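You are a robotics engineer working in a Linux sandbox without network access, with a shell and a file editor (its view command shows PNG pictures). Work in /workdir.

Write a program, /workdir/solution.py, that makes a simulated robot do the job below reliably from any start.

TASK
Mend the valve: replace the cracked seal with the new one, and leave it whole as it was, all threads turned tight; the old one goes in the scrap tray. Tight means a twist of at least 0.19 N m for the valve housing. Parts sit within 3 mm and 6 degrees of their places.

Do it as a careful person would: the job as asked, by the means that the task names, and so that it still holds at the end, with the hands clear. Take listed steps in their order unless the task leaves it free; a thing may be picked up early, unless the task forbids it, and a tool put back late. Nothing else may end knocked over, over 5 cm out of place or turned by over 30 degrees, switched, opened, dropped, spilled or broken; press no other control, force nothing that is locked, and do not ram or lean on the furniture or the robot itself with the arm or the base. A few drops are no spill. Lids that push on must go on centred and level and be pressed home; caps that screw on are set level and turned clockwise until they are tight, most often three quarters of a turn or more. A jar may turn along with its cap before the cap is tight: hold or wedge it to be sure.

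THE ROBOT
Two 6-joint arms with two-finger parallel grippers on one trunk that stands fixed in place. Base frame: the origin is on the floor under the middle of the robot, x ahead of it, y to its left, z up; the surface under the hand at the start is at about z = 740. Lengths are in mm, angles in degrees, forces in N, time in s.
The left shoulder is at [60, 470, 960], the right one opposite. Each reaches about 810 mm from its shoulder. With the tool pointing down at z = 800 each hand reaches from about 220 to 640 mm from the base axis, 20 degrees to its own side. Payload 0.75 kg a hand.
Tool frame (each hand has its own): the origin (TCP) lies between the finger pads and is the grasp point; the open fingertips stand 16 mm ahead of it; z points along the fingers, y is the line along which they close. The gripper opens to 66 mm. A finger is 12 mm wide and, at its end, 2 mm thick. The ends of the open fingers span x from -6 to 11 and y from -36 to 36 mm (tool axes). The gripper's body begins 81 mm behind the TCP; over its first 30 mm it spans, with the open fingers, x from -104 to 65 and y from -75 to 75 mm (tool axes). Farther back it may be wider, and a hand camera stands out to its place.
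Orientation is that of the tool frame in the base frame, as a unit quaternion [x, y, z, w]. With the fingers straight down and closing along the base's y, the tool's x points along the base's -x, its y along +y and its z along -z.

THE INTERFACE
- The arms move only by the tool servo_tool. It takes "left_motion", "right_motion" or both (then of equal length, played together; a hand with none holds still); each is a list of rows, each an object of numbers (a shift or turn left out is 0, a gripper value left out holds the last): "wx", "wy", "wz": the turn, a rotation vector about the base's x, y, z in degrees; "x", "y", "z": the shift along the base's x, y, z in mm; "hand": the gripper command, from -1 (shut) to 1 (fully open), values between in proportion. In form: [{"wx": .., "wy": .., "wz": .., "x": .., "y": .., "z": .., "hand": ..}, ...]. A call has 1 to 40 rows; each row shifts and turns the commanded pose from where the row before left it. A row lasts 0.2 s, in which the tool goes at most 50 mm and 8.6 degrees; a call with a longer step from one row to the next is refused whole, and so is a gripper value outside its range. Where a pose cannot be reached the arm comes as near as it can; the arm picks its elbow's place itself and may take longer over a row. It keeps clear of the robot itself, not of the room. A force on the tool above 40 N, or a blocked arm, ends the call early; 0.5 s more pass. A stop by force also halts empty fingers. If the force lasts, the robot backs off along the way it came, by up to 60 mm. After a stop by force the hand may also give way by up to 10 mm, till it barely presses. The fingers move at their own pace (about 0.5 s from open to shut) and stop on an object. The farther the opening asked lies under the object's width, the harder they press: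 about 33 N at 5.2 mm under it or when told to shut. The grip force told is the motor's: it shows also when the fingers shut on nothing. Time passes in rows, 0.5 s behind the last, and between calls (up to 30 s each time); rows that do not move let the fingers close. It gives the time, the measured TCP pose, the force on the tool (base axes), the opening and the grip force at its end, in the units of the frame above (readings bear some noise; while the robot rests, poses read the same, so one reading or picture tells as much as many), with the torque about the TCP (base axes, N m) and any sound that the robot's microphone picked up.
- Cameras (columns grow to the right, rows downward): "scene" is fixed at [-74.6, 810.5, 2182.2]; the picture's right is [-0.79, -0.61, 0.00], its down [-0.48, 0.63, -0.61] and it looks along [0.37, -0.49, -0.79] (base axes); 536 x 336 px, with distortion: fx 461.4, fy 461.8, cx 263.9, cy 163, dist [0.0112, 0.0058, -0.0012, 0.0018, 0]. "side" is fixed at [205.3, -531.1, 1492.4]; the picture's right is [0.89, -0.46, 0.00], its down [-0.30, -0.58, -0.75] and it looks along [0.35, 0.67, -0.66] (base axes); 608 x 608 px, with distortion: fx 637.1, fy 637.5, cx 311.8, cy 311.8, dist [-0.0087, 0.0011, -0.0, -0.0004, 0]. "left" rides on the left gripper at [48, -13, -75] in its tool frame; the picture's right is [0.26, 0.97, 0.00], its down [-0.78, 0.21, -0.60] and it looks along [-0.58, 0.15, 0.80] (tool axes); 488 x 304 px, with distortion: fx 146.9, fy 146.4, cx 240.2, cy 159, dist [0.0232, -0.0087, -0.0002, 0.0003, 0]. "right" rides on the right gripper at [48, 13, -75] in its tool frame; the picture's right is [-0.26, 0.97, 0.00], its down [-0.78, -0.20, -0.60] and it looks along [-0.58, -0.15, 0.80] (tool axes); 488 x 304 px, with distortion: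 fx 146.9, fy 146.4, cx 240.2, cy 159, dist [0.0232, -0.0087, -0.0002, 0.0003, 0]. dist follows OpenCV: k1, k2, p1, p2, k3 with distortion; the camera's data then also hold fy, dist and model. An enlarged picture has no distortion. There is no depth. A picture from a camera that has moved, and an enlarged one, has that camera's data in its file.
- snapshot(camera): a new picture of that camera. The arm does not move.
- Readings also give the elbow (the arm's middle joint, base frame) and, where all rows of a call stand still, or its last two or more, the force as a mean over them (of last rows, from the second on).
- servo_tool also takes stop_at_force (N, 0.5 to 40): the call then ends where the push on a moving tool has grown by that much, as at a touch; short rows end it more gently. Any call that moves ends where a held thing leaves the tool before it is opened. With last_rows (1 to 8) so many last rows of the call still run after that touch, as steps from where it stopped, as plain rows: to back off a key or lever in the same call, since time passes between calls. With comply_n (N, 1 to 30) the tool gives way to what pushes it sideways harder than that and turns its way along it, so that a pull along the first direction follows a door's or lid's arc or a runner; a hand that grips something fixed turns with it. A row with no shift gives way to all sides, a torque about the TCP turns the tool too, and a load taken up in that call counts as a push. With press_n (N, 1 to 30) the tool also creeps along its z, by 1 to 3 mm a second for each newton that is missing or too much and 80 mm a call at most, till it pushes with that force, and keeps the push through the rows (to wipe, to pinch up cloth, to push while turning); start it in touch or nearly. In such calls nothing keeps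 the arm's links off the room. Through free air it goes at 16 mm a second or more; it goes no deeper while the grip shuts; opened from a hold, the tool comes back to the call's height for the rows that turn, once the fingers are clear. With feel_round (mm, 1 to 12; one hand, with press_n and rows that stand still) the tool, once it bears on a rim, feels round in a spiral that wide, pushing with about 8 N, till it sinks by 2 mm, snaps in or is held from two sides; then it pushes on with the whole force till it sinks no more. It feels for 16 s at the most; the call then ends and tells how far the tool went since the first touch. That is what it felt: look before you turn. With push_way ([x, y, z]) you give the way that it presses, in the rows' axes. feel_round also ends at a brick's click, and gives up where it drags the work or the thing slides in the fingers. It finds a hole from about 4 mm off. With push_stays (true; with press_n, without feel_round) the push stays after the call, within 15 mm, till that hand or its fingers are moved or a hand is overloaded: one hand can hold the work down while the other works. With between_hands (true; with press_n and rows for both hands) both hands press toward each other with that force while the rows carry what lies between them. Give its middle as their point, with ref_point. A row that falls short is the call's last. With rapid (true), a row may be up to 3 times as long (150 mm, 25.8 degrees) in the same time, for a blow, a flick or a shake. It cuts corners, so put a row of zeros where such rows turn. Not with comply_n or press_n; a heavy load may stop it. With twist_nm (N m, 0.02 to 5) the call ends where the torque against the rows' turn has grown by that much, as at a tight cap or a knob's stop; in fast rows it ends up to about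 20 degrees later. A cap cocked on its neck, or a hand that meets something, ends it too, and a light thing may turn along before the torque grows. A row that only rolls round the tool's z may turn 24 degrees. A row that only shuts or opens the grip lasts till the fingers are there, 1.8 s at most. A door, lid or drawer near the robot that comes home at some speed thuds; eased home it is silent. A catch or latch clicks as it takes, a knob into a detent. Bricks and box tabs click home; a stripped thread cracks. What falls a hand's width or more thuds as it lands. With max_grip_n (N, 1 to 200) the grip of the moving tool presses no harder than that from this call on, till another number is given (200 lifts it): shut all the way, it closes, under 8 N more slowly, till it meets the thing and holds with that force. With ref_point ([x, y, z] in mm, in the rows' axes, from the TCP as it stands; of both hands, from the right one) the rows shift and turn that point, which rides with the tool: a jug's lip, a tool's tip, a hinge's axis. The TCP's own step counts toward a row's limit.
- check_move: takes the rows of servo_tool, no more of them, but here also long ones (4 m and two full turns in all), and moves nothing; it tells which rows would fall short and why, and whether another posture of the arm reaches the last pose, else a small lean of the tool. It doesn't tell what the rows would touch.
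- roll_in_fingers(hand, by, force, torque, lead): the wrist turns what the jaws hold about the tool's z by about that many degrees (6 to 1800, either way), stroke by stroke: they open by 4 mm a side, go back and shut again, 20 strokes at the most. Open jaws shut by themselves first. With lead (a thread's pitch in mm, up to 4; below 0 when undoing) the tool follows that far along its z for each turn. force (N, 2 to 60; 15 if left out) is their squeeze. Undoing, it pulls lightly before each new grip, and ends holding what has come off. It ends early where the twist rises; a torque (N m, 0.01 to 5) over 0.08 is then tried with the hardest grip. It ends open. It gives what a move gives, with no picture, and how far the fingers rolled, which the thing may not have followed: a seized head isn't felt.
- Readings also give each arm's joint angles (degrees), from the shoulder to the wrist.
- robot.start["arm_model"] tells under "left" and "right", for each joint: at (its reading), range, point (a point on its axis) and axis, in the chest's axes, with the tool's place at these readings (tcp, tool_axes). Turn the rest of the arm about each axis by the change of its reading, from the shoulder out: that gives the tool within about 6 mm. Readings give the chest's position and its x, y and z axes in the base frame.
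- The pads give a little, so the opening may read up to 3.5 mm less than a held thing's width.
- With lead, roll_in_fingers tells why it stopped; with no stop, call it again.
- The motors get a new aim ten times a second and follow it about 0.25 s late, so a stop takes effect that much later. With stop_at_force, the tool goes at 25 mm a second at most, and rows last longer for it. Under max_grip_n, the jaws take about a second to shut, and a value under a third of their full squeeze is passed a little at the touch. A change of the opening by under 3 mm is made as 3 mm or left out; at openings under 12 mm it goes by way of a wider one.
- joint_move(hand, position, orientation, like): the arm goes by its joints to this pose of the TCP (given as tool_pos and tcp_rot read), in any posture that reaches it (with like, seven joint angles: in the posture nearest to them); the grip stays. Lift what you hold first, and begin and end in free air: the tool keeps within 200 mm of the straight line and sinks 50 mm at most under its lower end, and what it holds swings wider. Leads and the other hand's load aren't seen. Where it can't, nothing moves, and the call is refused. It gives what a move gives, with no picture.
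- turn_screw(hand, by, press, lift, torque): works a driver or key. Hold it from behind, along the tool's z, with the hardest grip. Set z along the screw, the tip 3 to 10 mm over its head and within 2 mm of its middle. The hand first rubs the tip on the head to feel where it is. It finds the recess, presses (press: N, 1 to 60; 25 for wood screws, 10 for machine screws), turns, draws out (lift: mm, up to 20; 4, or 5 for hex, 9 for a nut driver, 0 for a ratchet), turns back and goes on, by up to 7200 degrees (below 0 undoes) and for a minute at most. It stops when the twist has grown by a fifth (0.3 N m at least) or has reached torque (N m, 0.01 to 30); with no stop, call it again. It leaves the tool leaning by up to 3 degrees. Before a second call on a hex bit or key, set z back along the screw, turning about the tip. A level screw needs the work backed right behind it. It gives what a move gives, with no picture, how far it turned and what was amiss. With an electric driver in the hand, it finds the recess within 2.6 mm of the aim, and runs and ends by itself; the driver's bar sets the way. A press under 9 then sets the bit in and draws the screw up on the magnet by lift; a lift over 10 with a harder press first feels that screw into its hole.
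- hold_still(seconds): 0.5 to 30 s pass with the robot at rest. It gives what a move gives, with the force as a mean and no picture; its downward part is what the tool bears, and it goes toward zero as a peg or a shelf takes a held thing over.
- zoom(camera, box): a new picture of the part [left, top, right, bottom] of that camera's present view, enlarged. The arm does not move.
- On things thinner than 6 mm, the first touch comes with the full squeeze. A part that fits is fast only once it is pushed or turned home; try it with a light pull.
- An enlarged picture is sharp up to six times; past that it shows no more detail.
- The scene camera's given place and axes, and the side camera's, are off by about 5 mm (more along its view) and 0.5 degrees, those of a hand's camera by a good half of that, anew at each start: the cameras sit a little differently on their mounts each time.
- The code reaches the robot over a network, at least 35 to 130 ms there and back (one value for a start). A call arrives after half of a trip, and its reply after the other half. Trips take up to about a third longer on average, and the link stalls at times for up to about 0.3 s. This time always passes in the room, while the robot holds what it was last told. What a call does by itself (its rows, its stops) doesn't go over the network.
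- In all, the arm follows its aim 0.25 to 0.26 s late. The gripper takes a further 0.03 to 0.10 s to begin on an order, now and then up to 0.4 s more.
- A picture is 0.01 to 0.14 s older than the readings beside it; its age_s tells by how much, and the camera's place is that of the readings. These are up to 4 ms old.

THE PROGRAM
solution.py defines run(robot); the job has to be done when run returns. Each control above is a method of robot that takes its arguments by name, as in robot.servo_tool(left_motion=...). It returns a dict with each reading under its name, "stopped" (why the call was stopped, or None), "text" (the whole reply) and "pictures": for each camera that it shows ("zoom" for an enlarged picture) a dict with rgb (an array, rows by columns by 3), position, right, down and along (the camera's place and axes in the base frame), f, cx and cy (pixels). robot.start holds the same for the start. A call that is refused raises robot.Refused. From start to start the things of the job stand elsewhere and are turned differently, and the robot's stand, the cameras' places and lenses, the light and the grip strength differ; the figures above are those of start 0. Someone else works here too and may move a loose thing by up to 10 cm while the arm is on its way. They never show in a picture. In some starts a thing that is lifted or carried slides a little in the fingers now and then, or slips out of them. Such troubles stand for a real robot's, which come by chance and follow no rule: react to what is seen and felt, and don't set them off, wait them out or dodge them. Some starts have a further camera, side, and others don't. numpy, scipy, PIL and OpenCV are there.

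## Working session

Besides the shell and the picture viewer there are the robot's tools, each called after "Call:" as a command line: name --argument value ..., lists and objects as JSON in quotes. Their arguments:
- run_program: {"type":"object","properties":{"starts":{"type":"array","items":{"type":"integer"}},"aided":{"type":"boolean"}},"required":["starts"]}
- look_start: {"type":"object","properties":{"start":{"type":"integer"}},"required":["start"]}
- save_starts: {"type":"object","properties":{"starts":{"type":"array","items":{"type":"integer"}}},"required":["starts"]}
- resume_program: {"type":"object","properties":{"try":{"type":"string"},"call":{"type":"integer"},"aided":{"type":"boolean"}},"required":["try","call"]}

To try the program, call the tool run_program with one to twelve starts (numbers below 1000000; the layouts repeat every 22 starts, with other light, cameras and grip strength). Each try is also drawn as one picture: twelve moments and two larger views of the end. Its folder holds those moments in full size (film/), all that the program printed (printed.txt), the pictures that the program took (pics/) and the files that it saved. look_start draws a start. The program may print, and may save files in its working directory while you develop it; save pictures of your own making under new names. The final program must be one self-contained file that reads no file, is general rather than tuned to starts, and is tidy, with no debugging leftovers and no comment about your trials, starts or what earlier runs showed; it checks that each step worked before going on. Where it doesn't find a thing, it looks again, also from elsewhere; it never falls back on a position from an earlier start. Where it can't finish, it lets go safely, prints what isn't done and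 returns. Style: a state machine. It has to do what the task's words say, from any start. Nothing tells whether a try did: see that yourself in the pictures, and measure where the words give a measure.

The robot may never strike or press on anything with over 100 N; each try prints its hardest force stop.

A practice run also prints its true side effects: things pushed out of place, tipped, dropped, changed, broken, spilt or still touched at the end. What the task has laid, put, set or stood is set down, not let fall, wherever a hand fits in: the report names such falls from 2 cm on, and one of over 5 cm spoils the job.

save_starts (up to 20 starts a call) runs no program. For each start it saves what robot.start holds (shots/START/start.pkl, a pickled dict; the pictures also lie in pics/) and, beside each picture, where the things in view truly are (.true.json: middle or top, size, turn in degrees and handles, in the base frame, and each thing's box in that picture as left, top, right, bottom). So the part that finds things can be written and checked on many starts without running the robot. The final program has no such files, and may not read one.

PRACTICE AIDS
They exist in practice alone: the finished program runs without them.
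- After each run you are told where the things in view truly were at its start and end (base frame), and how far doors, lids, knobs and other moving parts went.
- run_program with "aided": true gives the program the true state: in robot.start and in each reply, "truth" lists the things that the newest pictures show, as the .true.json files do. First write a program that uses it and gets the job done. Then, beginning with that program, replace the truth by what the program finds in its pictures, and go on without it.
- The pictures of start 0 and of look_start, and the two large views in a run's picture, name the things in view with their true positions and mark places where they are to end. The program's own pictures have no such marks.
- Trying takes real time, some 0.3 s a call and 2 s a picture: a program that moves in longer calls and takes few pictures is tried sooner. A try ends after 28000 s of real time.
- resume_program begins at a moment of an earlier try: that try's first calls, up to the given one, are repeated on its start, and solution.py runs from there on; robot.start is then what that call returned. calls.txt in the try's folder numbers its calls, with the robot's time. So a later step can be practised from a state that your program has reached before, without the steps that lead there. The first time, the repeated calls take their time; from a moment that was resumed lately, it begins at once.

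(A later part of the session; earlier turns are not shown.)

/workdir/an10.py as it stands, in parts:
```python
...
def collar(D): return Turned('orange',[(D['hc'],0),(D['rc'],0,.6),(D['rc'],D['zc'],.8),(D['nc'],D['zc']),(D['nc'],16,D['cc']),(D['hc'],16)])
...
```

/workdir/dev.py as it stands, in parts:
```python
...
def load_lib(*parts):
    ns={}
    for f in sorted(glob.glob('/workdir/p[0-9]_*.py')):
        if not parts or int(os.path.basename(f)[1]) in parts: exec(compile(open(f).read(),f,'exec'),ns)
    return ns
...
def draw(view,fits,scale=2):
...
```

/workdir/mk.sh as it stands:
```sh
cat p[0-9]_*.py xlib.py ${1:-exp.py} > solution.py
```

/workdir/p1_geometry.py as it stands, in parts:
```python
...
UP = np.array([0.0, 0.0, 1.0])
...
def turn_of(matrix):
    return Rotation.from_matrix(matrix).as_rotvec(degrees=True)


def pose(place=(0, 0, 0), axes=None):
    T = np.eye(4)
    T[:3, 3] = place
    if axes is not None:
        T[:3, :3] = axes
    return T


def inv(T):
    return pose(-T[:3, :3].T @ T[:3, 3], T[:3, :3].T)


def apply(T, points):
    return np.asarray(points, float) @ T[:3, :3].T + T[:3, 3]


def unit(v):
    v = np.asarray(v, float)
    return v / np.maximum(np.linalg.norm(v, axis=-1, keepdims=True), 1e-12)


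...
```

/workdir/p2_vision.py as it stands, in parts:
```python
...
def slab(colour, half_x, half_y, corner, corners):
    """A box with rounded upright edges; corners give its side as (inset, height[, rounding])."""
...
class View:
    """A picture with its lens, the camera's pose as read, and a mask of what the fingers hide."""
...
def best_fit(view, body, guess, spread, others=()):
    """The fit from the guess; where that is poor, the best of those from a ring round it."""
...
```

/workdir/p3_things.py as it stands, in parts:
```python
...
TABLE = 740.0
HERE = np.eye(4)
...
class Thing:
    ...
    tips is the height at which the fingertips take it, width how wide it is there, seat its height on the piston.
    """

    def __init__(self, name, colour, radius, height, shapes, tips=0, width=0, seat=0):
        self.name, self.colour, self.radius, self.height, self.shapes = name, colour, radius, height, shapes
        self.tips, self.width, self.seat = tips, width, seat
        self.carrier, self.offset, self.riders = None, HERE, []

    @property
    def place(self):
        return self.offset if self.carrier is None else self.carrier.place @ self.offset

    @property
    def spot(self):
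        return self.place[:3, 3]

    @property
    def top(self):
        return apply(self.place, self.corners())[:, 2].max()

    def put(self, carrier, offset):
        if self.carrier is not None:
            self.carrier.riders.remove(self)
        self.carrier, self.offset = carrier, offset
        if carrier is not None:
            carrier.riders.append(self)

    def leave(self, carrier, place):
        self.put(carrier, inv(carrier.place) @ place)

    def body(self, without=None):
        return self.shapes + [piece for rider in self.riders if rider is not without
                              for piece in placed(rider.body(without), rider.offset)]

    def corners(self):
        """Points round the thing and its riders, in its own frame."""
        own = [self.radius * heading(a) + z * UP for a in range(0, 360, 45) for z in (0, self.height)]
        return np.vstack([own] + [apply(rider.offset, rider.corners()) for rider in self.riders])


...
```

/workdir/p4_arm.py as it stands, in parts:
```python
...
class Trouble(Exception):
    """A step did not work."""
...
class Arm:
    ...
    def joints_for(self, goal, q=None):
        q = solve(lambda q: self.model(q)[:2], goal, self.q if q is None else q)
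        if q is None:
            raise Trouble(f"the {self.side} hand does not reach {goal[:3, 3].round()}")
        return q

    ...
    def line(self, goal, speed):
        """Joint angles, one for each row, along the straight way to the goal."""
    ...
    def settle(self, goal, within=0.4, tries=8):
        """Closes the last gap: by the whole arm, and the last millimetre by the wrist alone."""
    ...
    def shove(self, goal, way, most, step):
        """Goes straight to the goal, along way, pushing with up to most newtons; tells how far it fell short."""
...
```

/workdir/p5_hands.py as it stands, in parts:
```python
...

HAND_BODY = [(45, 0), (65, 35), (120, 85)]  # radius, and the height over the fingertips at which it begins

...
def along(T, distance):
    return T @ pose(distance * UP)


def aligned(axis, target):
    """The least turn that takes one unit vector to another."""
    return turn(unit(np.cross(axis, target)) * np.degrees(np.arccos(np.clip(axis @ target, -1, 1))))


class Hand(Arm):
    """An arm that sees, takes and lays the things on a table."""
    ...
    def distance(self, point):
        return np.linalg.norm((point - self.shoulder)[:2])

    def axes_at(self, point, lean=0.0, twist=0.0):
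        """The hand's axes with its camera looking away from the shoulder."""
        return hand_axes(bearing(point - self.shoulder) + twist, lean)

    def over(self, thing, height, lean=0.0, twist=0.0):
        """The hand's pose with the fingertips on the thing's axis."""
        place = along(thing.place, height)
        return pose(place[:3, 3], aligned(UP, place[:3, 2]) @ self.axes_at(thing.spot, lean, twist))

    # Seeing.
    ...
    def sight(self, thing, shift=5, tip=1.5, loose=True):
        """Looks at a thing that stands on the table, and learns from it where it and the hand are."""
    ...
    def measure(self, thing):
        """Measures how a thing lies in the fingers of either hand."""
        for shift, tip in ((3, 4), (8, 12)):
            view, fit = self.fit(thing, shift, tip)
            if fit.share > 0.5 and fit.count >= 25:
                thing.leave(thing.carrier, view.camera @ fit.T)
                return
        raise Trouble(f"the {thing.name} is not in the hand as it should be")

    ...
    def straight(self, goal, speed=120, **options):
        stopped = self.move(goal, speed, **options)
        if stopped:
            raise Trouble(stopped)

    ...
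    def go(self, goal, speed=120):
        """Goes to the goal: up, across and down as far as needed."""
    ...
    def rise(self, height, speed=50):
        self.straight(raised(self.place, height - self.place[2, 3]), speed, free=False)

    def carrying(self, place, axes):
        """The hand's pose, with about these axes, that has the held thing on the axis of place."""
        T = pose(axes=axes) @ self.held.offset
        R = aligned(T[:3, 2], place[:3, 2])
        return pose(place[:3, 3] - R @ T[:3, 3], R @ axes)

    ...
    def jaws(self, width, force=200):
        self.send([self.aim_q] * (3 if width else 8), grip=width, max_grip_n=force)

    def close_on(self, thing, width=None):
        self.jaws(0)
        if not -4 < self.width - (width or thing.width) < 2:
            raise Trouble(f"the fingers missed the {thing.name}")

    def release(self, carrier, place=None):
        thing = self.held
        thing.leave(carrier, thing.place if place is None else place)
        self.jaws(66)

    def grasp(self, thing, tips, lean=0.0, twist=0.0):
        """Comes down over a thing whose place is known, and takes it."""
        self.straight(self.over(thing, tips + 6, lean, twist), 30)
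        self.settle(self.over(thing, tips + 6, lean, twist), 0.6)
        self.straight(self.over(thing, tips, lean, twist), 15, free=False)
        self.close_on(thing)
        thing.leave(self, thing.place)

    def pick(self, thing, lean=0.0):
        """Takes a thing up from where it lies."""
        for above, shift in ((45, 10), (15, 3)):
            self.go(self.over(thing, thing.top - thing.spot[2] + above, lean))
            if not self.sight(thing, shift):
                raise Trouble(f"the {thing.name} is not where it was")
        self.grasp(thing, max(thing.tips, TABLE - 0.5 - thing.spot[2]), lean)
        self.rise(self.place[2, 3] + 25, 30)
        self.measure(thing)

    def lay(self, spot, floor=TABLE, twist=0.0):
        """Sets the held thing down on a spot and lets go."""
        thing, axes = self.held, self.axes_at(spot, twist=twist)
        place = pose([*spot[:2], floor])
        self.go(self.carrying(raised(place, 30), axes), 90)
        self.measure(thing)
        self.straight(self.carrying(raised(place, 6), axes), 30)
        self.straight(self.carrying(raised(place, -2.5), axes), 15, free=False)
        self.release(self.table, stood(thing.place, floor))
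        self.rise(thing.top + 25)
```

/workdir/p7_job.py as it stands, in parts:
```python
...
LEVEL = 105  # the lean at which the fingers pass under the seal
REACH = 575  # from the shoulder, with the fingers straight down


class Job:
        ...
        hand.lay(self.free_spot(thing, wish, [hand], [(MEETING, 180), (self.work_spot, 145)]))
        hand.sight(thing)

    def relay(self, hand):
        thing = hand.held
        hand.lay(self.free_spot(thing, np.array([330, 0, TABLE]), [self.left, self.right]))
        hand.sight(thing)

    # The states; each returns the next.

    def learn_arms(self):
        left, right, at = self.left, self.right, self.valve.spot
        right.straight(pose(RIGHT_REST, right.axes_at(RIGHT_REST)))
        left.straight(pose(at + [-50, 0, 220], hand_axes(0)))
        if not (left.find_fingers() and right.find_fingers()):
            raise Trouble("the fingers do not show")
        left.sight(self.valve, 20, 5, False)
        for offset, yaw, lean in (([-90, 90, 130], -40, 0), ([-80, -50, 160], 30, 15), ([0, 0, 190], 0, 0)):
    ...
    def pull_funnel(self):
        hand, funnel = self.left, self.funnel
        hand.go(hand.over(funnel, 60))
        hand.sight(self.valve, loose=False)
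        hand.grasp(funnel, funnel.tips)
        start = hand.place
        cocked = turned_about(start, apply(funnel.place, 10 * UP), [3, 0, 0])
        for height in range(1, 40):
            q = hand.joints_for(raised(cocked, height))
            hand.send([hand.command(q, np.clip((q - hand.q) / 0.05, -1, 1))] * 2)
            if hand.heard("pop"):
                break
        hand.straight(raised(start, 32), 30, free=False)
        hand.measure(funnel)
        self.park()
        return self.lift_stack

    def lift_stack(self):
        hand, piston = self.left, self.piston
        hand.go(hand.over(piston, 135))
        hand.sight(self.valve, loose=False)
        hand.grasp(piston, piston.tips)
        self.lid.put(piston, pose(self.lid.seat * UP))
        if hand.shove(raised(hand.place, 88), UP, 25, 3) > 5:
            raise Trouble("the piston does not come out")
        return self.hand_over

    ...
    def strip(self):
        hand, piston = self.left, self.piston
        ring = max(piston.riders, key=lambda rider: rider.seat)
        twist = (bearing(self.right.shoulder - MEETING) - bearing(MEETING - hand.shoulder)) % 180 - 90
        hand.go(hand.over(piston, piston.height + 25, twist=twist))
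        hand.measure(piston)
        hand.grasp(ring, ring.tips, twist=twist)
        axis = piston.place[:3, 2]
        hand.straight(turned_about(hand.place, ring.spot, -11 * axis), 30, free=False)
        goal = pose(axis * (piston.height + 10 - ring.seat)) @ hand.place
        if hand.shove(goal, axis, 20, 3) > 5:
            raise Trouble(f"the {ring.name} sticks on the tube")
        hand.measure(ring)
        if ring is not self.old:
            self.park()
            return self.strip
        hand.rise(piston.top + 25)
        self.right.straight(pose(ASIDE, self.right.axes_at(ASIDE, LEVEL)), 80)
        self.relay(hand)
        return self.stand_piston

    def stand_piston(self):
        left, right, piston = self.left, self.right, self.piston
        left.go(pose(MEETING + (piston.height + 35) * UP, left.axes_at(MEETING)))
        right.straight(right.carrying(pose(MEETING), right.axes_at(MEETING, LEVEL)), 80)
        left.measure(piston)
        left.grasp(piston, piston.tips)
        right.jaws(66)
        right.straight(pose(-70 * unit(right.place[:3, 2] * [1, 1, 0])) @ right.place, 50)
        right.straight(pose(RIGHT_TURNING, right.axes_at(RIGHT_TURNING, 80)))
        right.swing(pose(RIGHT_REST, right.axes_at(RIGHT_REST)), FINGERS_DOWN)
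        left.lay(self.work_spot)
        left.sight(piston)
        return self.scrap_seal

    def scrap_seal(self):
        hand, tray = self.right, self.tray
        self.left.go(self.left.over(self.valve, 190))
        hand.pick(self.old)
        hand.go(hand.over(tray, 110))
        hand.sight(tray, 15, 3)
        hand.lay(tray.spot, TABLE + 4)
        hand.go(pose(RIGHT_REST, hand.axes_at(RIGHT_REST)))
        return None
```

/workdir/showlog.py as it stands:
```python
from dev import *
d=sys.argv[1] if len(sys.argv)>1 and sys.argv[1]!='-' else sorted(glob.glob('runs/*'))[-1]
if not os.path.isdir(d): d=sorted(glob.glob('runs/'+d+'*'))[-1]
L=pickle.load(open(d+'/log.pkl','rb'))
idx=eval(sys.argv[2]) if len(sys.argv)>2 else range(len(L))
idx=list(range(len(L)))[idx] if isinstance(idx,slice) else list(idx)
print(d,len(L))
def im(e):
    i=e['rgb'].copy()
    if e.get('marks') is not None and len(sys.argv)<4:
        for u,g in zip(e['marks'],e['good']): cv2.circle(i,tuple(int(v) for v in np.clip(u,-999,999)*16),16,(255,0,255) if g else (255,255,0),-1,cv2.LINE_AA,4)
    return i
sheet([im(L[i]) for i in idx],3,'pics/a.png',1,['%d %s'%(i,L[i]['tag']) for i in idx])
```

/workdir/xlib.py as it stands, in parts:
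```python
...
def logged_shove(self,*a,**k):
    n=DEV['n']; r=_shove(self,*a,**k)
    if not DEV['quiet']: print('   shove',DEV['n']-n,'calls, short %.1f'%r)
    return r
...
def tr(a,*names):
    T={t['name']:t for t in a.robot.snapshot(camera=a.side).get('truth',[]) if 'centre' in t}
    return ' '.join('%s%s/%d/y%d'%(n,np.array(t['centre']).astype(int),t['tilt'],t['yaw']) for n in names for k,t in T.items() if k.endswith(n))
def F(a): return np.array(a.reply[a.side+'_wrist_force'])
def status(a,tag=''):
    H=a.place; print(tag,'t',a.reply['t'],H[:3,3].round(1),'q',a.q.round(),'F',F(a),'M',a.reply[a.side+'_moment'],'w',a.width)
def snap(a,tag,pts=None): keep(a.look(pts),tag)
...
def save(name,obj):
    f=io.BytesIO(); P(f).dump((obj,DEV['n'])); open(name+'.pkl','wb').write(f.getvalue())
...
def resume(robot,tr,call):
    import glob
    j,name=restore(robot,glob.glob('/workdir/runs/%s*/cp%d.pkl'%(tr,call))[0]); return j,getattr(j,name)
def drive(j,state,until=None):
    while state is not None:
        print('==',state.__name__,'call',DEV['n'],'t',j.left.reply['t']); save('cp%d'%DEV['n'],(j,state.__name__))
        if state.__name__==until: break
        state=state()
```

View /workdir/runs/050_start3/film.png

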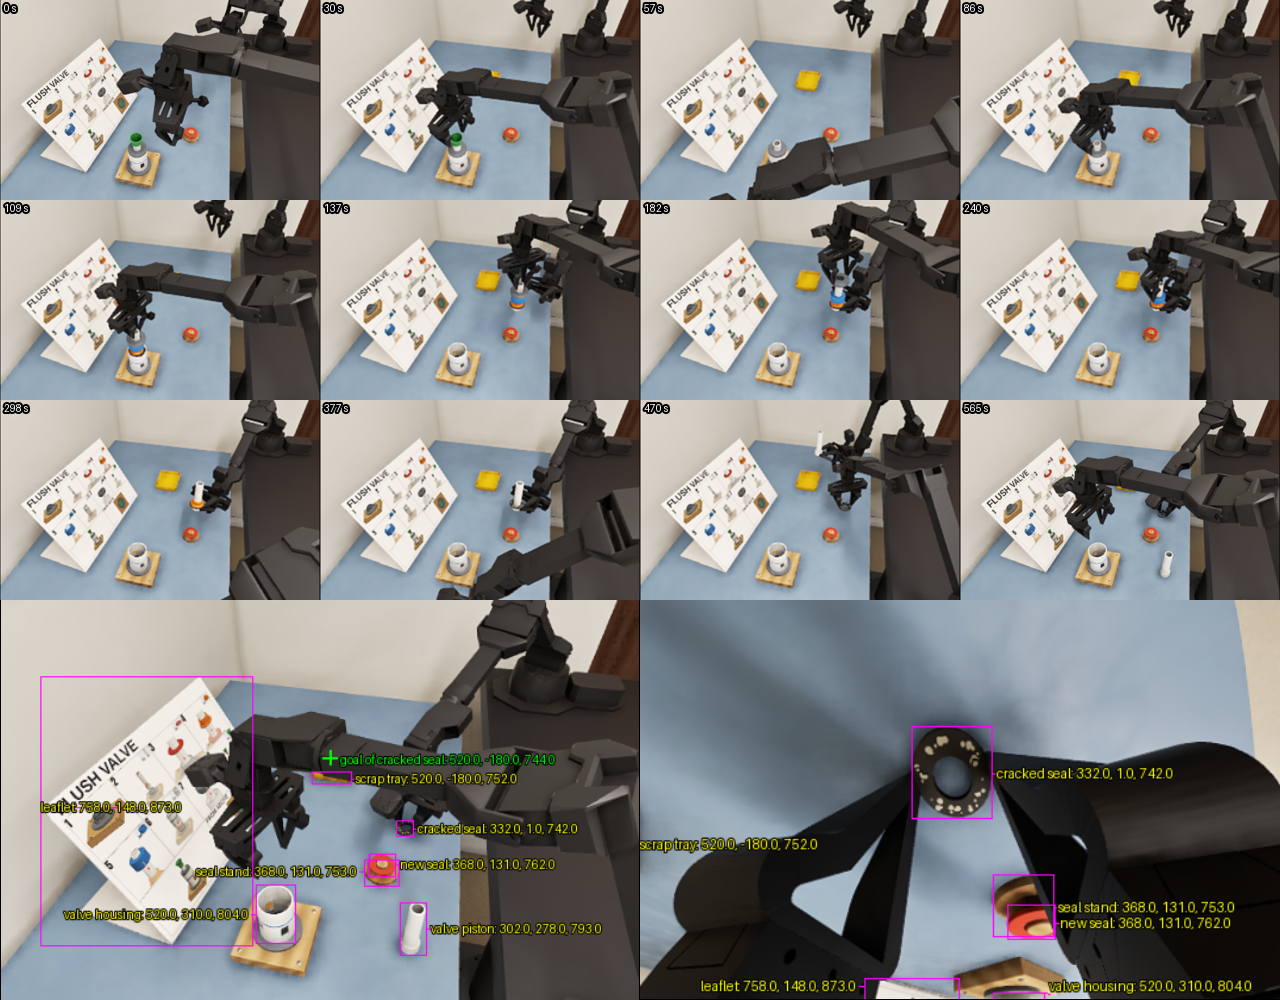

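View /workdir/pics/a.png

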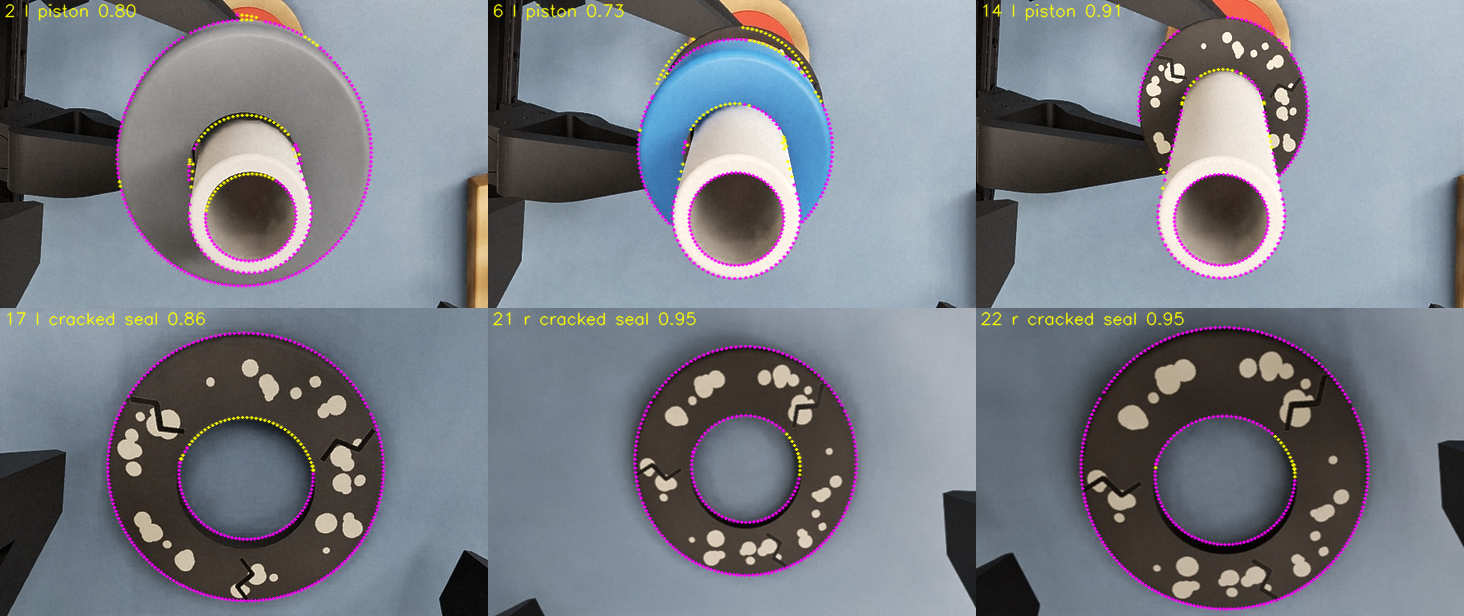

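```bash
cd /workdir && cat >> xlib.py <<'E'
_close=Hand.close_on
def logged_close(self,thing,*a,**k):
    z=self.place[:3,3]-thing.spot; f=F(self)
    try: return _close(self,thing,*a,**k)
    finally:
        if not DEV['quiet']: print('   close',thing.name,'at',z.round(1),'->',(self.place[:3,3]-thing.spot).round(1),'w',self.width,'F',f,F(self))
Hand.close_on=logged_close
E
cat > exp.py <<'E'
def test(robot):
    j,s=resume(robot,'050',300)
    try: drive(j,s)
    except Trouble as e: print(e)
    R=j.right; snap(R,'a'); j.old.leave(R,j.old.place); R.rise(770); status(R); print(tr(R,'cracked seal')); R.measure(j.old)
E
sh mk.sh
```

```text
(no output)
```

Call:
resume_program --try "050_start3" --call 300 --aided true

```text
start 3: the program ran to its end; ended at 565 s after 14 calls; force stops 0; side effects: fv worn is still touched; picture: runs/051_start3/film.png
truly, at the start (base frame, mm): valve piston middle [520.0, 310.0, 822.0], turned -90.0 degrees; new seal middle [368.0, 131.0, 762.0], turned -86.0 degrees; backing collar middle [520.0, 310.0, 799.0], turned -90.0 degrees; valve housing middle [520.0, 310.0, 804.0], turned -90.0 degrees; housing lid middle [520.0, 310.0, 845.0], turned -90.0 degrees; overflow funnel middle [520.0, 310.0, 884.0], turned -90.0 degrees; cracked seal middle [520.0, 310.0, 789.0], turned -90.0 degrees; scrap top [520.0, -180.0, 744.0], turned -90.0 degrees; seal stand middle [368.0, 131.0, 753.0], turned -86.0 degrees; scrap tray middle [520.0, -180.0, 752.0], turned -90.0 degrees
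truly, at the end (base frame, mm): valve piston middle [302.0, 278.0, 793.0], turned -112.0 degrees; new seal middle [368.0, 131.0, 762.0], turned -86.0 degrees; backing collar middle [393.0, 490.0, 748.0], turned -91.0 degrees; valve float middle [442.0, 661.0, 752.0], turned -69.0 degrees; valve housing middle [520.0, 310.0, 804.0], turned -90.0 degrees; housing lid middle [352.0, 611.0, 749.0], turned -68.0 degrees; overflow funnel middle [432.0, 570.0, 759.0], turned -56.0 degrees; cracked seal middle [331.0, -2.0, 766.0], turned -166.0 degrees; scrap top [520.0, -180.0, 744.0], turned -90.0 degrees; seal stand middle [368.0, 131.0, 753.0], turned -86.0 degrees; scrap tray middle [520.0, -180.0, 752.0], turned -90.0 degrees; leaflet middle [758.0, 148.0, 873.0], turned -97.0 degrees
== scrap_seal call 300 t 541.5
   #0 r cracked seal 0.95 n232 [-3.7 -0.6 -1.4  0.2  0.4] err [-4.5 -0.7 -1.4] tilt 0.4/0
   #1 r cracked seal 0.95 n291 [0.  0.  0.1 0.1 0.1] err [-3.5 -1.9  0.1] tilt 0.1/0
   close cracked seal at [0.6 1.  0.9] -> [0.5 0.3 1.3] w 36.1 F [-2.2 -4.3 -1. ] [ -7.7 -12.1   0.6]
the fingers missed the cracked seal
 t 564.0 [327.1  -5.9 764.7] q [59. 51. 62.  1. 68. -4.] F [-3.  -3.1 -4.4] M [0.33, -0.08, -0.04] w 36.1
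cracked seal[331  -2 766]/1/y-166
   #3 r cracked seal 0.22 n53 [-0.2  3.9 -1.7  2.9  0.4] err [-4.6 -0.4 -2.3] tilt 2.4/1
   #4 r cracked seal 0.70 n151 [ 4.9  3.6 -7.8 28.8 16.1] err [ 1.  -1.5 -8.7] tilt 32.7/1
```

```bash
cd /workdir && python3 showlog.py 051 "[2,3,4]"
```

```text
runs/051_start3 5
```

View /workdir/pics/a.png

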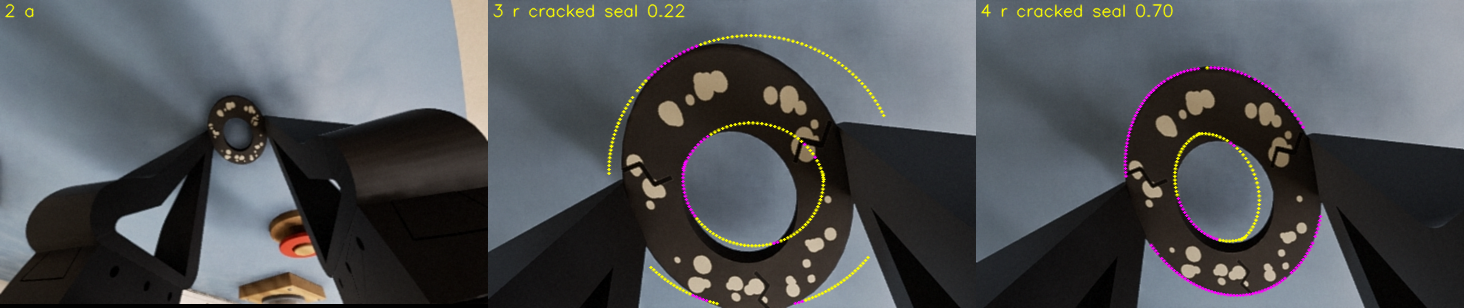

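```bash
cd /workdir && cat > exp.py <<'E'
def test(robot):
    j,s=resume(robot,'050',300); L=j.left; new=j.new
    L.go(L.over(j.stand,70)); L.sight(j.stand,10); L.go(L.over(j.stand,42)); L.sight(j.stand,3); L.sight(new,2)
    L.grasp(new,-2); L.rise(790); status(L); L.measure(new); L.jaws(0); status(L)
    L.lay(np.array([400,380,TABLE])); L.sight(new); save('cp%d'%DEV['n'],(j,'strip')); print(DEV['n'])
    L.straight(L.over(new,6),30); L.settle(L.over(new,6)); L.straight(L.over(new,0),15,free=False)
    for f in (2,4,6,10,16,24,200):
        L.jaws(0,f); L.jaws(0,f); print(f,L.width,L.reply['left_finger_force'])
        if f in (4,10,200): snap(L,str(f),apply(new.place,new.corners()*1.3))
    L.jaws(66)
E
sh mk.sh
```

```text
(no output)
```

Call:
resume_program --try "050_start3" --call 300 --aided true

```text
start 3: the program ran to its end; ended at 627 s after 43 calls; force stops 0; side effects: none; picture: runs/052_start3/film.png
truly, at the start (base frame, mm): valve piston middle [520.0, 310.0, 822.0], turned -90.0 degrees; new seal middle [368.0, 131.0, 762.0], turned -86.0 degrees; backing collar middle [520.0, 310.0, 799.0], turned -90.0 degrees; valve housing middle [520.0, 310.0, 804.0], turned -90.0 degrees; housing lid middle [520.0, 310.0, 845.0], turned -90.0 degrees; overflow funnel middle [520.0, 310.0, 884.0], turned -90.0 degrees; cracked seal middle [520.0, 310.0, 789.0], turned -90.0 degrees; scrap top [520.0, -180.0, 744.0], turned -90.0 degrees; seal stand middle [368.0, 131.0, 753.0], turned -86.0 degrees; scrap tray middle [520.0, -180.0, 752.0], turned -90.0 degrees
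truly, at the end (base frame, mm): valve piston middle [302.0, 278.0, 793.0], turned -112.0 degrees; new seal middle [402.0, 379.0, 742.0], turned -60.0 degrees; backing collar middle [393.0, 490.0, 748.0], turned -91.0 degrees; valve housing middle [520.0, 310.0, 804.0], turned -90.0 degrees; housing lid middle [352.0, 611.0, 749.0], turned -68.0 degrees; overflow funnel middle [432.0, 570.0, 759.0], turned -56.0 degrees; cracked seal middle [331.0, -2.0, 742.0], turned -155.0 degrees; scrap top [520.0, -180.0, 744.0], turned -90.0 degrees; seal stand middle [368.0, 131.0, 753.0], turned -86.0 degrees; scrap tray middle [520.0, -180.0, 752.0], turned -90.0 degrees; leaflet middle [758.0, 148.0, 873.0], turned -97.0 degrees
   #0 l stand 0.86 n257 [-1.  -0.5 -0.3 -0.1 -0.4] err [-1.1 -0.4  0.2] tilt 0.4/0
   #1 l stand 0.87 n318 [-0.   0.2  0.   0.   0. ] err [-1.2 -0.2  0.5] tilt 0.0/0
   #2 l new seal 0.86 n246 [ 0.  -0.   0.1  0.2  0.4] err [-1.1 -0.2  0.1] tilt 0.4/0
   close new seal at [-0.2  0.3 -1.5] -> [-0.  -0.5 -1.2] w 48.3 F [-4.8  5.6 -1.3] [-2.1  0.8  0.4]
 t 561.7 [366.5 130.8 787.1] q [49. 34. 92. -1. 54.  4.] F [ 2.2 -4.2 -2.6] M [-0.16, -0.06, 0.02] w 48.3
   #3 l new seal 0.99 n290 [ 0.6 -0.2  0.5  0.2 -0.4] err [-0.9  0.1 -0.2] tilt 0.4/1
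 t 564.1 [366.6 131.  787.4] q [49. 34. 92. -1. 54.  4.] F [ 2.2 -1.3 -2.5] M [-0.21, -0.07, 0.01] w 48.3
   #4 l new seal 1.00 n295 [-0.3 -0.  -0.3 -0.1 -0.1] err [-0.7  0.6 -0.3] tilt 0.4/1
   #5 l new seal 1.00 n288 [-0.  -0.7  0.2  0.   0. ] err [-0.4 -0.1  0.2] tilt 0.1/0
322
2 45.6 4.8
4 45.6 4.5
6 45.6 4.5
10 43.3 8.4
16 40.3 14.3
24 39.1 17.4
200 35.3 30.1
```

```bash
cd /workdir && cat > an16.py <<'E'
from dev import *
globals().update(load_lib())
class Rb: pass
stands={0:(489,21),1:(532,38),2:(435,-18),7:(466,-18),12:(519,-58),15:(603,35),16:(498,-105),17:(543,-11),21:(424,-82),3:(368,131)}
r=Rb(); r.start=pickle.load(open('shots/3/start.pkl','rb')); j=Job(r); L=j.left
for s,p in stands.items():
    p=np.array([*p,762.]); d=L.distance(p); lean=np.degrees(np.arcsin(np.clip((d-REACH)/200,0,1)))
    q=L.joints_for(pose(p,L.axes_at(p,lean)),np.array([50,60,40,0,40,0.])); q0=q
    q1=L.joints_for(pose(p+[0,0,120],L.axes_at(p,lean)),q)
    out=[]
    for W in ([300,280],[380,420]):
      for tw in (0,60,-60,80):
        w=np.array([*W,870.]); L.q=q1
        try:
            P=np.array(L.line(pose(w,L.axes_at(w,lean,tw)),120)); out.append('%d:%d/%d'%(tw,np.abs(P[:,4]).min(),np.abs(np.diff(P,axis=0)).max()))
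        except Trouble: out.append('%d:x'%tw)
    print(s,round(d),round(lean),q0.round(),q1.round(),out)
E
python3 an16.py
```

```text
0 621 13 [46. 59. 48.  0. 60. -0.] [46. 53. 37.  0. 77. -0.] ['0:38/7', '60:48/6', '-60:48/6', '80:53/5', '0:39/6', '60:49/5', '-60:47/6', '80:54/4']
1 640 19 [42. 59. 49.  0. 53. -0.] [42. 52. 40.  0. 69. -0.] ['0:31/6', '60:45/6', '-60:45/6', '80:50/6', '0:31/6', '60:47/5', '-60:43/6', '80:51/5']
2 615 12 [52. 59. 48.  0. 61. -0.] [52. 53. 37.  0. 79. -0.] ['0:40/7', '60:49/6', '-60:49/7', '80:53/5', '0:41/6', '60:49/5', '-60:48/6', '80:54/4']
7 635 17 [50. 59. 49.  0. 55. -0.] [50. 52. 39.  0. 71. -0.] ['0:33/6', '60:46/6', '-60:45/6', '80:51/5', '0:33/6', '60:47/5', '-60:43/6', '80:52/4']
12 700 39 [49. 62. 52.  0. 28. -0.] [49. 51. 48.  0. 42. -0.] ['0:3/7', '60:29/8', '-60:27/8', '80:32/8', '0:3/19', '60:30/7', '-60:22/8', '80:32/6']
15 696 37 [39. 61. 51.  0. 30. -0.] [39. 51. 47.  0. 44. -0.] ['0:5/5', '60:29/8', '-60:29/8', '80:33/8', '0:5/9', '60:31/7', '-60:26/7', '80:34/7']
16 723 48 [53. 64. 52.  0. 17. -0.] [53. 52. 51.  0. 29. -0.] ['0:3/41', '60:20/11', '-60:17/11', '80:22/10', '0:8/13', '60:20/9', '-60:13/11', '80:22/9']
17 682 32 [45. 60. 51.  0. 36. -0.] [45. 51. 45.  0. 51. -0.] ['0:13/6', '60:35/7', '-60:33/7', '80:38/7', '0:13/5', '60:36/6', '-60:29/6', '80:39/6']
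21 661 26 [57. 60. 50.  0. 45. -0.] [57. 52. 42.  0. 60. -0.] ['0:22/6', '60:41/6', '-60:38/6', '80:45/6', '0:22/5', '60:42/5', '-60:34/5', '80:45/5']
3 458 0 [48. 37. 92.  0. 51. -0.] [48. 25. 86.  0. 69. -0.] ['0:54/4', '60:54/3', '-60:54/5', '80:54/4', '0:55/3', '60:55/2', '-60:55/4', '80:55/3']
```

```bash
cd /workdir && python3 - <<'E'
s=open('p5_hands.py').read()
s=s.replace('''        place = along(thing.place, height)
        return pose(place[:3, 3], aligned(UP, place[:3, 2]) @ self.axes_at(thing.spot, lean, twist))
''','''        axes = aligned(UP, thing.place[:3, 2]) @ self.axes_at(thing.spot, lean, twist)
        return along(pose(along(thing.place, height + 4)[:3, 3], axes), 4)

    def lean_for(self, point):
        """The least lean at which the fingertips reach the point with ease."""
        for lean in range(0, 56, 2):
            if np.linalg.norm(point - 200 * self.axes_at(point, lean)[:, 2] - self.shoulder) < REACH:
                return lean
        raise Trouble(f"the {self.side} hand does not reach {point.round()}")
''')
s=s.replace('''HAND_BODY =''','''REACH = 575  # of the wrist, from the shoulder
HAND_BODY =''')
s=s.replace('''    def close_on(self, thing, width=None):
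        self.jaws(0)
        if not -4 < self.width - (width or thing.width) < 2:
''','''    def close_on(self, thing, width=None, force=200):
        self.jaws(0, force)
        if not -5 < self.width - (width or thing.width) < 3:
''')
s=s.replace('''    def grasp(self, thing, tips, lean=0.0, twist=0.0):''','''    def grasp(self, thing, lean=0.0, twist=0.0):''')
s=s.replace('''        self.straight(self.over(thing, tips + 6, lean, twist), 30)
''','''        tips = max(thing.tips, TABLE - 0.5 - thing.spot[2])
        self.straight(self.over(thing, tips + 6, lean, twist), 30)
''')
s=s.replace('''        self.close_on(thing)
        thing.leave(self, thing.place)
''','''        if thing.soft and thing.carrier is self.table:
            self.close_on(thing, thing.width - 5, 6)
        else:
            self.close_on(thing)
        thing.leave(self, thing.place)
''')
s=s.replace('''        self.grasp(thing, max(thing.tips, TABLE - 0.5 - thing.spot[2]), lean)
        self.rise(self.place[2, 3] + 25, 30)
        self.measure(thing)
''','''        self.grasp(thing, lean)
        self.rise(self.place[2, 3] + 25, 30)
''')
s=s.replace('''        for shift, tip in ((3, 4), (8, 12)):
''','''        if thing.soft and 35 < self.width < 46.5:
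            return
        for shift, tip in ((3, 4), (8, 12)):
''')
s=s.replace("def lay(self, spot, floor=TABLE, twist=0.0):","def lay(self, spot, floor=TABLE, lean=0.0):").replace("self.axes_at(spot, twist=twist)","self.axes_at(spot, lean)")
open('p5_hands.py','w').write(s)
s=open('p3_things.py').read()
s=s.replace('''    @property
    def top(self):''','''    @property
    def soft(self):
        return "seal" in self.name

    @property
    def top(self):''')
open('p3_things.py','w').write(s)
s=open('p7_job.py').read()
s=s.replace("REACH = 575  # from the shoulder, with the fingers straight down\n","")
s=s.replace("hand.grasp(funnel, funnel.tips)","hand.grasp(funnel, self.lean)").replace("hand.go(hand.over(funnel, 60))","hand.go(hand.over(funnel, 60, self.lean))")
s=s.replace("hand.grasp(piston, piston.tips)","hand.grasp(piston, self.lean)").replace("hand.go(hand.over(piston, 135))","hand.go(hand.over(piston, 135, self.lean))")
s=s.replace("hand.grasp(ring, ring.tips, twist=twist)","hand.grasp(ring, twist=twist)").replace("left.grasp(piston, piston.tips)","left.grasp(piston)")
s=s.replace("    # The states; each returns the next.\n",'''    @property
    def lean(self):
        """The left hand's lean at the valve."""
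        return self.left.lean_for(self.valve.spot + 235 * UP)

    def bring_over(self, target, height, axes, loose):
        """Brings what the left hand holds to just over this height on the target's axis."""
        hand = self.left
        beside = pose(-45 * unit(axes[:, 0] * [1, 1, 0]) + 15 * UP)
        hand.go(beside @ hand.carrying(along(target.place, height), axes), 90)
        hand.measure(hand.held)
        if not hand.sight(target, 4, loose=loose):
            raise Trouble(f"the {target.name} is not where it was")
        hand.straight(hand.carrying(along(target.place, height + 8), axes), 40)
        hand.sight(target, 2, loose=loose)
        hand.straight(hand.carrying(along(target.place, height + 3), axes), 20)
        hand.settle(hand.carrying(along(target.place, height + 3), axes), 0.25)

    def push_to(self, target, height, axes, most, step=1.5):
        """Pushes what the left hand holds down the target's axis; tells how far it fell short."""
        return self.left.shove(self.left.carrying(along(target.place, height), axes), -UP, most, step)

    # The states; each returns the next.
''')
s=s.replace("self.left.go(self.left.over(self.valve, 190))","self.left.go(self.left.over(self.valve, 190, self.lean))")
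s=s.replace("        return None\n",'''        return self.start_seal

    def start_seal(self):
        hand, seal, piston = self.left, self.new, self.piston
        lean = hand.lean_for(seal.spot + 20 * UP)
        hand.go(hand.over(self.stand, 70, lean))
        hand.sight(self.stand, 10)
        hand.pick(seal, lean)
        axes = hand.axes_at(piston.spot, lean, min(1.7 * lean, 80))
        self.bring_over(piston, piston.height, axes, True)
        if self.push_to(piston, piston.height - 12, axes, 20) > 3:
            raise Trouble("the new seal does not go on the tube")
        hand.release(piston)
        hand.rise(piston.top + 25)
        return self.seat_seal

    def seat_seal(self):
        hand, seal, piston = self.left, self.new, self.piston
        hand.go(hand.over(piston, piston.height + 25))
        hand.sight(piston, 3)
        hand.grasp(seal)
        if self.push_to(piston, seal.seat - 1, hand.axes_at(piston.spot), 22, 2) > 3:
            raise Trouble("the new seal sticks on the tube")
        hand.release(piston, along(piston.place, seal.seat))
        hand.rise(piston.top + 25)
        hand.sight(piston, 3)
        return self.thread_ring

    def thread_ring(self):
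        hand, piston = self.left, self.piston
        ring = self.float if self.collar.carrier is piston else self.collar
        hand.pick(ring)
        axes = hand.axes_at(piston.spot)
        self.bring_over(piston, piston.height, axes, True)
        if self.push_to(piston, ring.seat - 1, axes, 12, 2.5) > 3:
            raise Trouble(f"the {ring.name} sticks on the tube")
        hand.release(piston, along(piston.place, ring.seat))
        hand.rise(piston.top + 25)
        hand.sight(piston, 3)
        return self.lower_stack if ring is self.float else self.thread_ring

    def lower_stack(self):
        hand, piston, valve = self.left, self.piston, self.valve
        hand.pick(piston, self.lean)
        axes = hand.axes_at(valve.spot, self.lean)
        self.bring_over(valve, 102, axes, False)
        if self.push_to(valve, 28, axes, 10, 2) > 3:
            raise Trouble("the piston sticks in the housing")
        hand.release(valve, along(valve.place, 29))
        hand.rise(piston.top + 25)
        hand.sight(valve, 3, loose=False)
        return self.fit_lid

    def fit_lid(self):
        hand, lid, valve = self.left, self.lid, self.valve
        hand.pick(lid, self.lean)
        axes = hand.axes_at(valve.spot, self.lean)
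        self.bring_over(valve, 135, axes, False)
        self.push_to(valve, 93, axes, 28)
        hand.release(valve, along(valve.place, 96))
        hand.rise(valve.top + 25)
        hand.sight(valve, 3, loose=False)
        return self.fit_funnel

    def fit_funnel(self):
        hand, funnel, valve = self.left, self.funnel, self.valve
        hand.pick(funnel, self.lean)
        axes = hand.axes_at(valve.spot, self.lean)
        self.bring_over(valve, 135, axes, False)
        self.push_to(valve, 122, axes, 28, 1)
        hand.release(self.piston, along(self.piston.place, funnel.seat))
        hand.rise(valve.top + 25)
        hand.sight(valve, 3, loose=False)
        return None
''')
open('p7_job.py','w').write(s)
s=open('xlib.py').read()
s=s.replace("print('   shove',DEV['n']-n,'calls, short %.1f'%r)","print('   shove',DEV['n']-n,'calls, short %.1f'%r,'F',F(self))")
open('xlib.py','w').write(s)
E
cat > exp.py <<'E'
def test(robot):
    j,s=resume(robot,'050',300); drive(j,s)
E
sh mk.sh
```

```text
(no output)
```

Call:
resume_program --try "050_start3" --call 300 --aided true

```text
start 3: the program crashed; ended at 787 s after 162 calls; force stops 0; side effects: fv backing is still touched; picture: runs/053_start3/film.png
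truly, at the start (base frame, mm): valve piston middle [520.0, 310.0, 822.0], turned -90.0 degrees; new seal middle [368.0, 131.0, 762.0], turned -86.0 degrees; backing collar middle [520.0, 310.0, 799.0], turned -90.0 degrees; valve housing middle [520.0, 310.0, 804.0], turned -90.0 degrees; housing lid middle [520.0, 310.0, 845.0], turned -90.0 degrees; overflow funnel middle [520.0, 310.0, 884.0], turned -90.0 degrees; cracked seal middle [520.0, 310.0, 789.0], turned -90.0 degrees; scrap top [520.0, -180.0, 744.0], turned -90.0 degrees; seal stand middle [368.0, 131.0, 753.0], turned -86.0 degrees; scrap tray middle [520.0, -180.0, 752.0], turned -90.0 degrees
truly, at the end (base frame, mm): valve piston middle [304.0, 277.0, 793.0], turned -112.0 degrees; new seal middle [303.0, 277.0, 762.0], turned -78.0 degrees; backing collar middle [304.0, 277.0, 847.0], turned -135.0 degrees; valve housing middle [520.0, 310.0, 804.0], turned -90.0 degrees; housing lid middle [352.0, 611.0, 749.0], turned -68.0 degrees; overflow funnel middle [432.0, 570.0, 759.0], turned -56.0 degrees; cracked seal middle [518.0, -169.0, 746.0], turned 178.0 degrees; scrap top [520.0, -169.0, 744.0], turned -90.0 degrees; seal stand middle [368.0, 131.0, 753.0], turned -86.0 degrees; scrap tray middle [520.0, -169.0, 752.0], turned -90.0 degrees
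.1/0
   close cracked seal at [1.2 0.3 0.4] -> [1.1 0.3 0.3] w 45.6 F [-3.5 -5.7 -0.2] [ 0.4  2.5 -0.1]
   #2 r tray 0.76 n68 [-1.3 -0.4 -6.6 -5.6  0.1] err [-1.3  0.9 -6.2] tilt 5.6/0
== start_seal call 321 t 591.9
   #3 l stand 0.86 n258 [-0.8 -0.4 -0.3 -0.1 -0.4] err [-0.9 -0.4  0.2] tilt 0.4/0
   #4 l new seal 0.80 n165 [-0.3 -0.   0.2  0.2  0.5] err [-1.2 -0.3  0.2] tilt 0.6/0
   #5 l new seal 0.84 n235 [ 0.2  0.2 -0.1  0.1  0.2] err [-1.  -0.1 -0.1] tilt 0.3/0
   close new seal at [-1.3  0.2 -1.9] -> [-1.  -0.5 -1.9] w 48.3 F [ 1.4 -0.2 -0.7] [-2.   1.1 -0.1]
   #6 l new seal 1.00 n298 [-0.2 -1.   0.3 -0.7  0.3] err [-0.6  0.   0.2] tilt 1.0/1
   #7 l piston 0.92 n131 [ 0.3  0.5 -0.   0.2 -0.2] err [-0.5  0.1 -0. ] tilt 0.3/0
   #8 l piston 0.77 n110 [ 0.4 -0.7 -3.3  0.   0.7] err [ 0.4 -0.8 -3.3] tilt 0.7/0
   shove 20 calls, short -0.2 F [-2.4  1.3 -1.1]
== seat_seal call 370 t 664.2
   #9 l piston 0.72 n269 [ 0.3 -0.7 -0.1 -0.3 -0.2] err [ 0.3 -0.1 -0.1] tilt 0.3/0
   close new seal at [ 0.3 -0.  -2.7] -> [ 0.7  0.1 -2.4] w 48.3 F [ 2.4 -0.5 -3.8] [ 0.4  0.8 -1. ]
   shove 53 calls, short 2.5 F [ 2.2 -2.1 -0.4]
   #10 l piston 0.87 n220 [ 1.4  1.   2.1  0.4 -0.2] err [-0.7  0.6  2.1] tilt 0.5/0
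== thread_ring call 432 t 737.3
   #11 l collar 0.89 n244 [ 0.2  0.9 -0.4  0.1  0.4] err [-0.5  0.4 -0.4] tilt 0.4/0
   #12 l collar 0.94 n341 [-0.2  0.1  0.3 -0.1  0.1] err [-0.3  0.4  0.3] tilt 0.2/0
   close collar at [ 0.1 -0.8  6.9] -> [ 0.9 -0.5  6.9] w 32.8 F [-1.2 -0.9 -3.3] [6.2 0.5 0.3]
   #13 l collar 0.87 n282 [ 0.7 -0.4  0.5 -0.2 -0.1] err [0.2 0.6 0.5] tilt 0.1/0
   #14 l piston 1.00 n208 [ 0.2  0.2  0.3  0.2 -0.1] err [-0.5  0.8  0.3] tilt 0.2/0
   #15 l piston 0.62 n105 [ 0.4 -0.1  1.3 -0.  -0.4] err [-0.5  0.5  1.3] tilt 0.4/0
   shove 13 calls, short 77.5 F [-1.7  0.2 -1.1]
Traceback (most recent call last):
  File "solution.py", line 1261, in run
    try: test(robot)
         ~~~~^^^^^^^
  File "solution.py", line 1284, in test
    j,s=resume(robot,'050',300); drive(j,s)
                                 ~~~~~^^^^^
  File "solution.py", line 1275, in drive
    state=state()
  File "solution.py", line 1170, in thread_ring
    raise Trouble(f"the {ring.name} sticks on the tube")
<run_path>.Trouble: the collar sticks on the tube
```

```bash
cd /workdir && python3 showlog.py 053 "[2,7,8,10,14,15]"; grep -n "" runs/053_start3/printed.txt | head -6
```

```text
runs/053_start3 16
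1:== scrap_seal call 300 t 541.5
2:   #0 r cracked seal 0.94 n225 [-3.6 -0.5 -1.3  0.2  0.3] err [-4.4 -0.6 -1.3] tilt 0.4/0
3:   #1 r cracked seal 0.96 n314 [-0.1  0.   0.1  0.1  0.1] err [-3.6 -1.7  0.1] tilt 0.1/0
4:   close cracked seal at [1.2 0.3 0.4] -> [1.1 0.3 0.3] w 45.6 F [-3.5 -5.7 -0.2] [ 0.4  2.5 -0.1]
5:   #2 r tray 0.76 n68 [-1.3 -0.4 -6.6 -5.6  0.1] err [-1.3  0.9 -6.2] tilt 5.6/0
6:== start_seal call 321 t 591.9
```

View /workdir/pics/a.png

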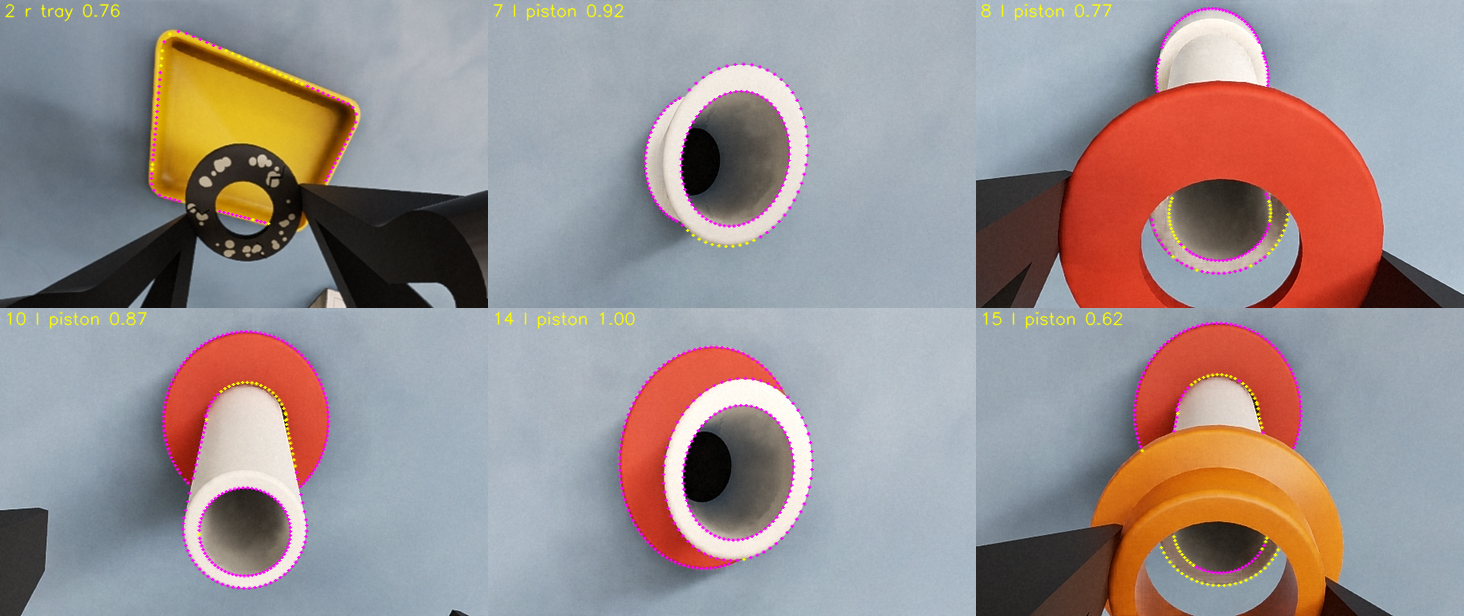

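```bash
cd /workdir && cat >> dev.py <<'E'
def logged(run):
    return pickle.load(open(sorted(glob.glob('/workdir/runs/'+run+'*'))[-1]+'/log.pkl','rb'))
def as_view(e,View):
    c=e['camera']; v=View(dict(rgb=e['rgb'],f=e['f'][0],fy=e['f'][1],cx=e['c'][0],cy=e['c'][1],dist=e['dist'],position=c[:3,3],right=c[:3,0],down=c[:3,1],along=c[:3,2])); v.hidden=e['hidden']; return v
E
cat > an17.py <<'E'
from dev import *
globals().update(load_lib())
e=logged('053')[2]; v=as_view(e,View)
for col in ('yellow','wood'):
  for g in ([0,0,0],[8,5,0],[-5,-10,3]):
    f=best_fit(v,[(slab(col,50,65,9,[(0,0,2),(0,25,1)]),HERE)],inv(v.camera)@pose(np.array([520,-180,740.])+g),[15,15,15,3,3,3]); T=v.camera@f.T
    print(col,round(f.share,2),f.count,T[:3,3],turn_of(T[:3,:3]))
cv2.imwrite('pics/a.png',draw(v,f,3)[:750,350:1150,::-1])
E
python3 an17.py
cat >> xlib.py <<'E'
def trace(a,*names):
    send=a.send
    def g(*x,**k):
        r=send(*x,**k); print('     ',(a.place[:3,3]-[0,0,TABLE]).round(1),F(a),a.width,tr(a,*names) if names else ''); return r
    a.send=g
def untrace(a): del a.send
E
cat > exp.py <<'E'
def test(robot):
    j,s=resume(robot,'053',370); L=j.left; P=j.piston; seal=j.new
    L.go(L.over(P,131)); L.sight(P,3); L.grasp(seal); A=L.axes_at(P.spot)
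    j.push_to(P,26,A,22,2); trace(L); j.push_to(P,15,A,22,2); untrace(L); print(tr(L,'new seal','piston')); snap(L,'a'); L.measure(seal); print(seal.spot)
    j.push_to(P,15,A,32,2); print(tr(L,'new seal','piston'))
E
sh mk.sh
```

```text
yellow 0.68 75 [ 519.26 -180.32  733.52] [-4.72 -1.15 -1.34]
yellow 0.83 91 [ 520.01 -179.88  732.39] [-1.5   0.29  0.26]
yellow 0.69 77 [ 519.   -180.29  733.52] [-5.3  -0.46 -1.26]
wood 0.84 93 [ 517.88 -181.4   736.88] [-1.75 -0.95  0.28]
wood 0.83 93 [ 517.94 -181.38  736.85] [-1.4  -1.13  0.27]
wood 0.82 91 [ 517.91 -181.39  736.86] [-1.5  -1.04  0.27]
```

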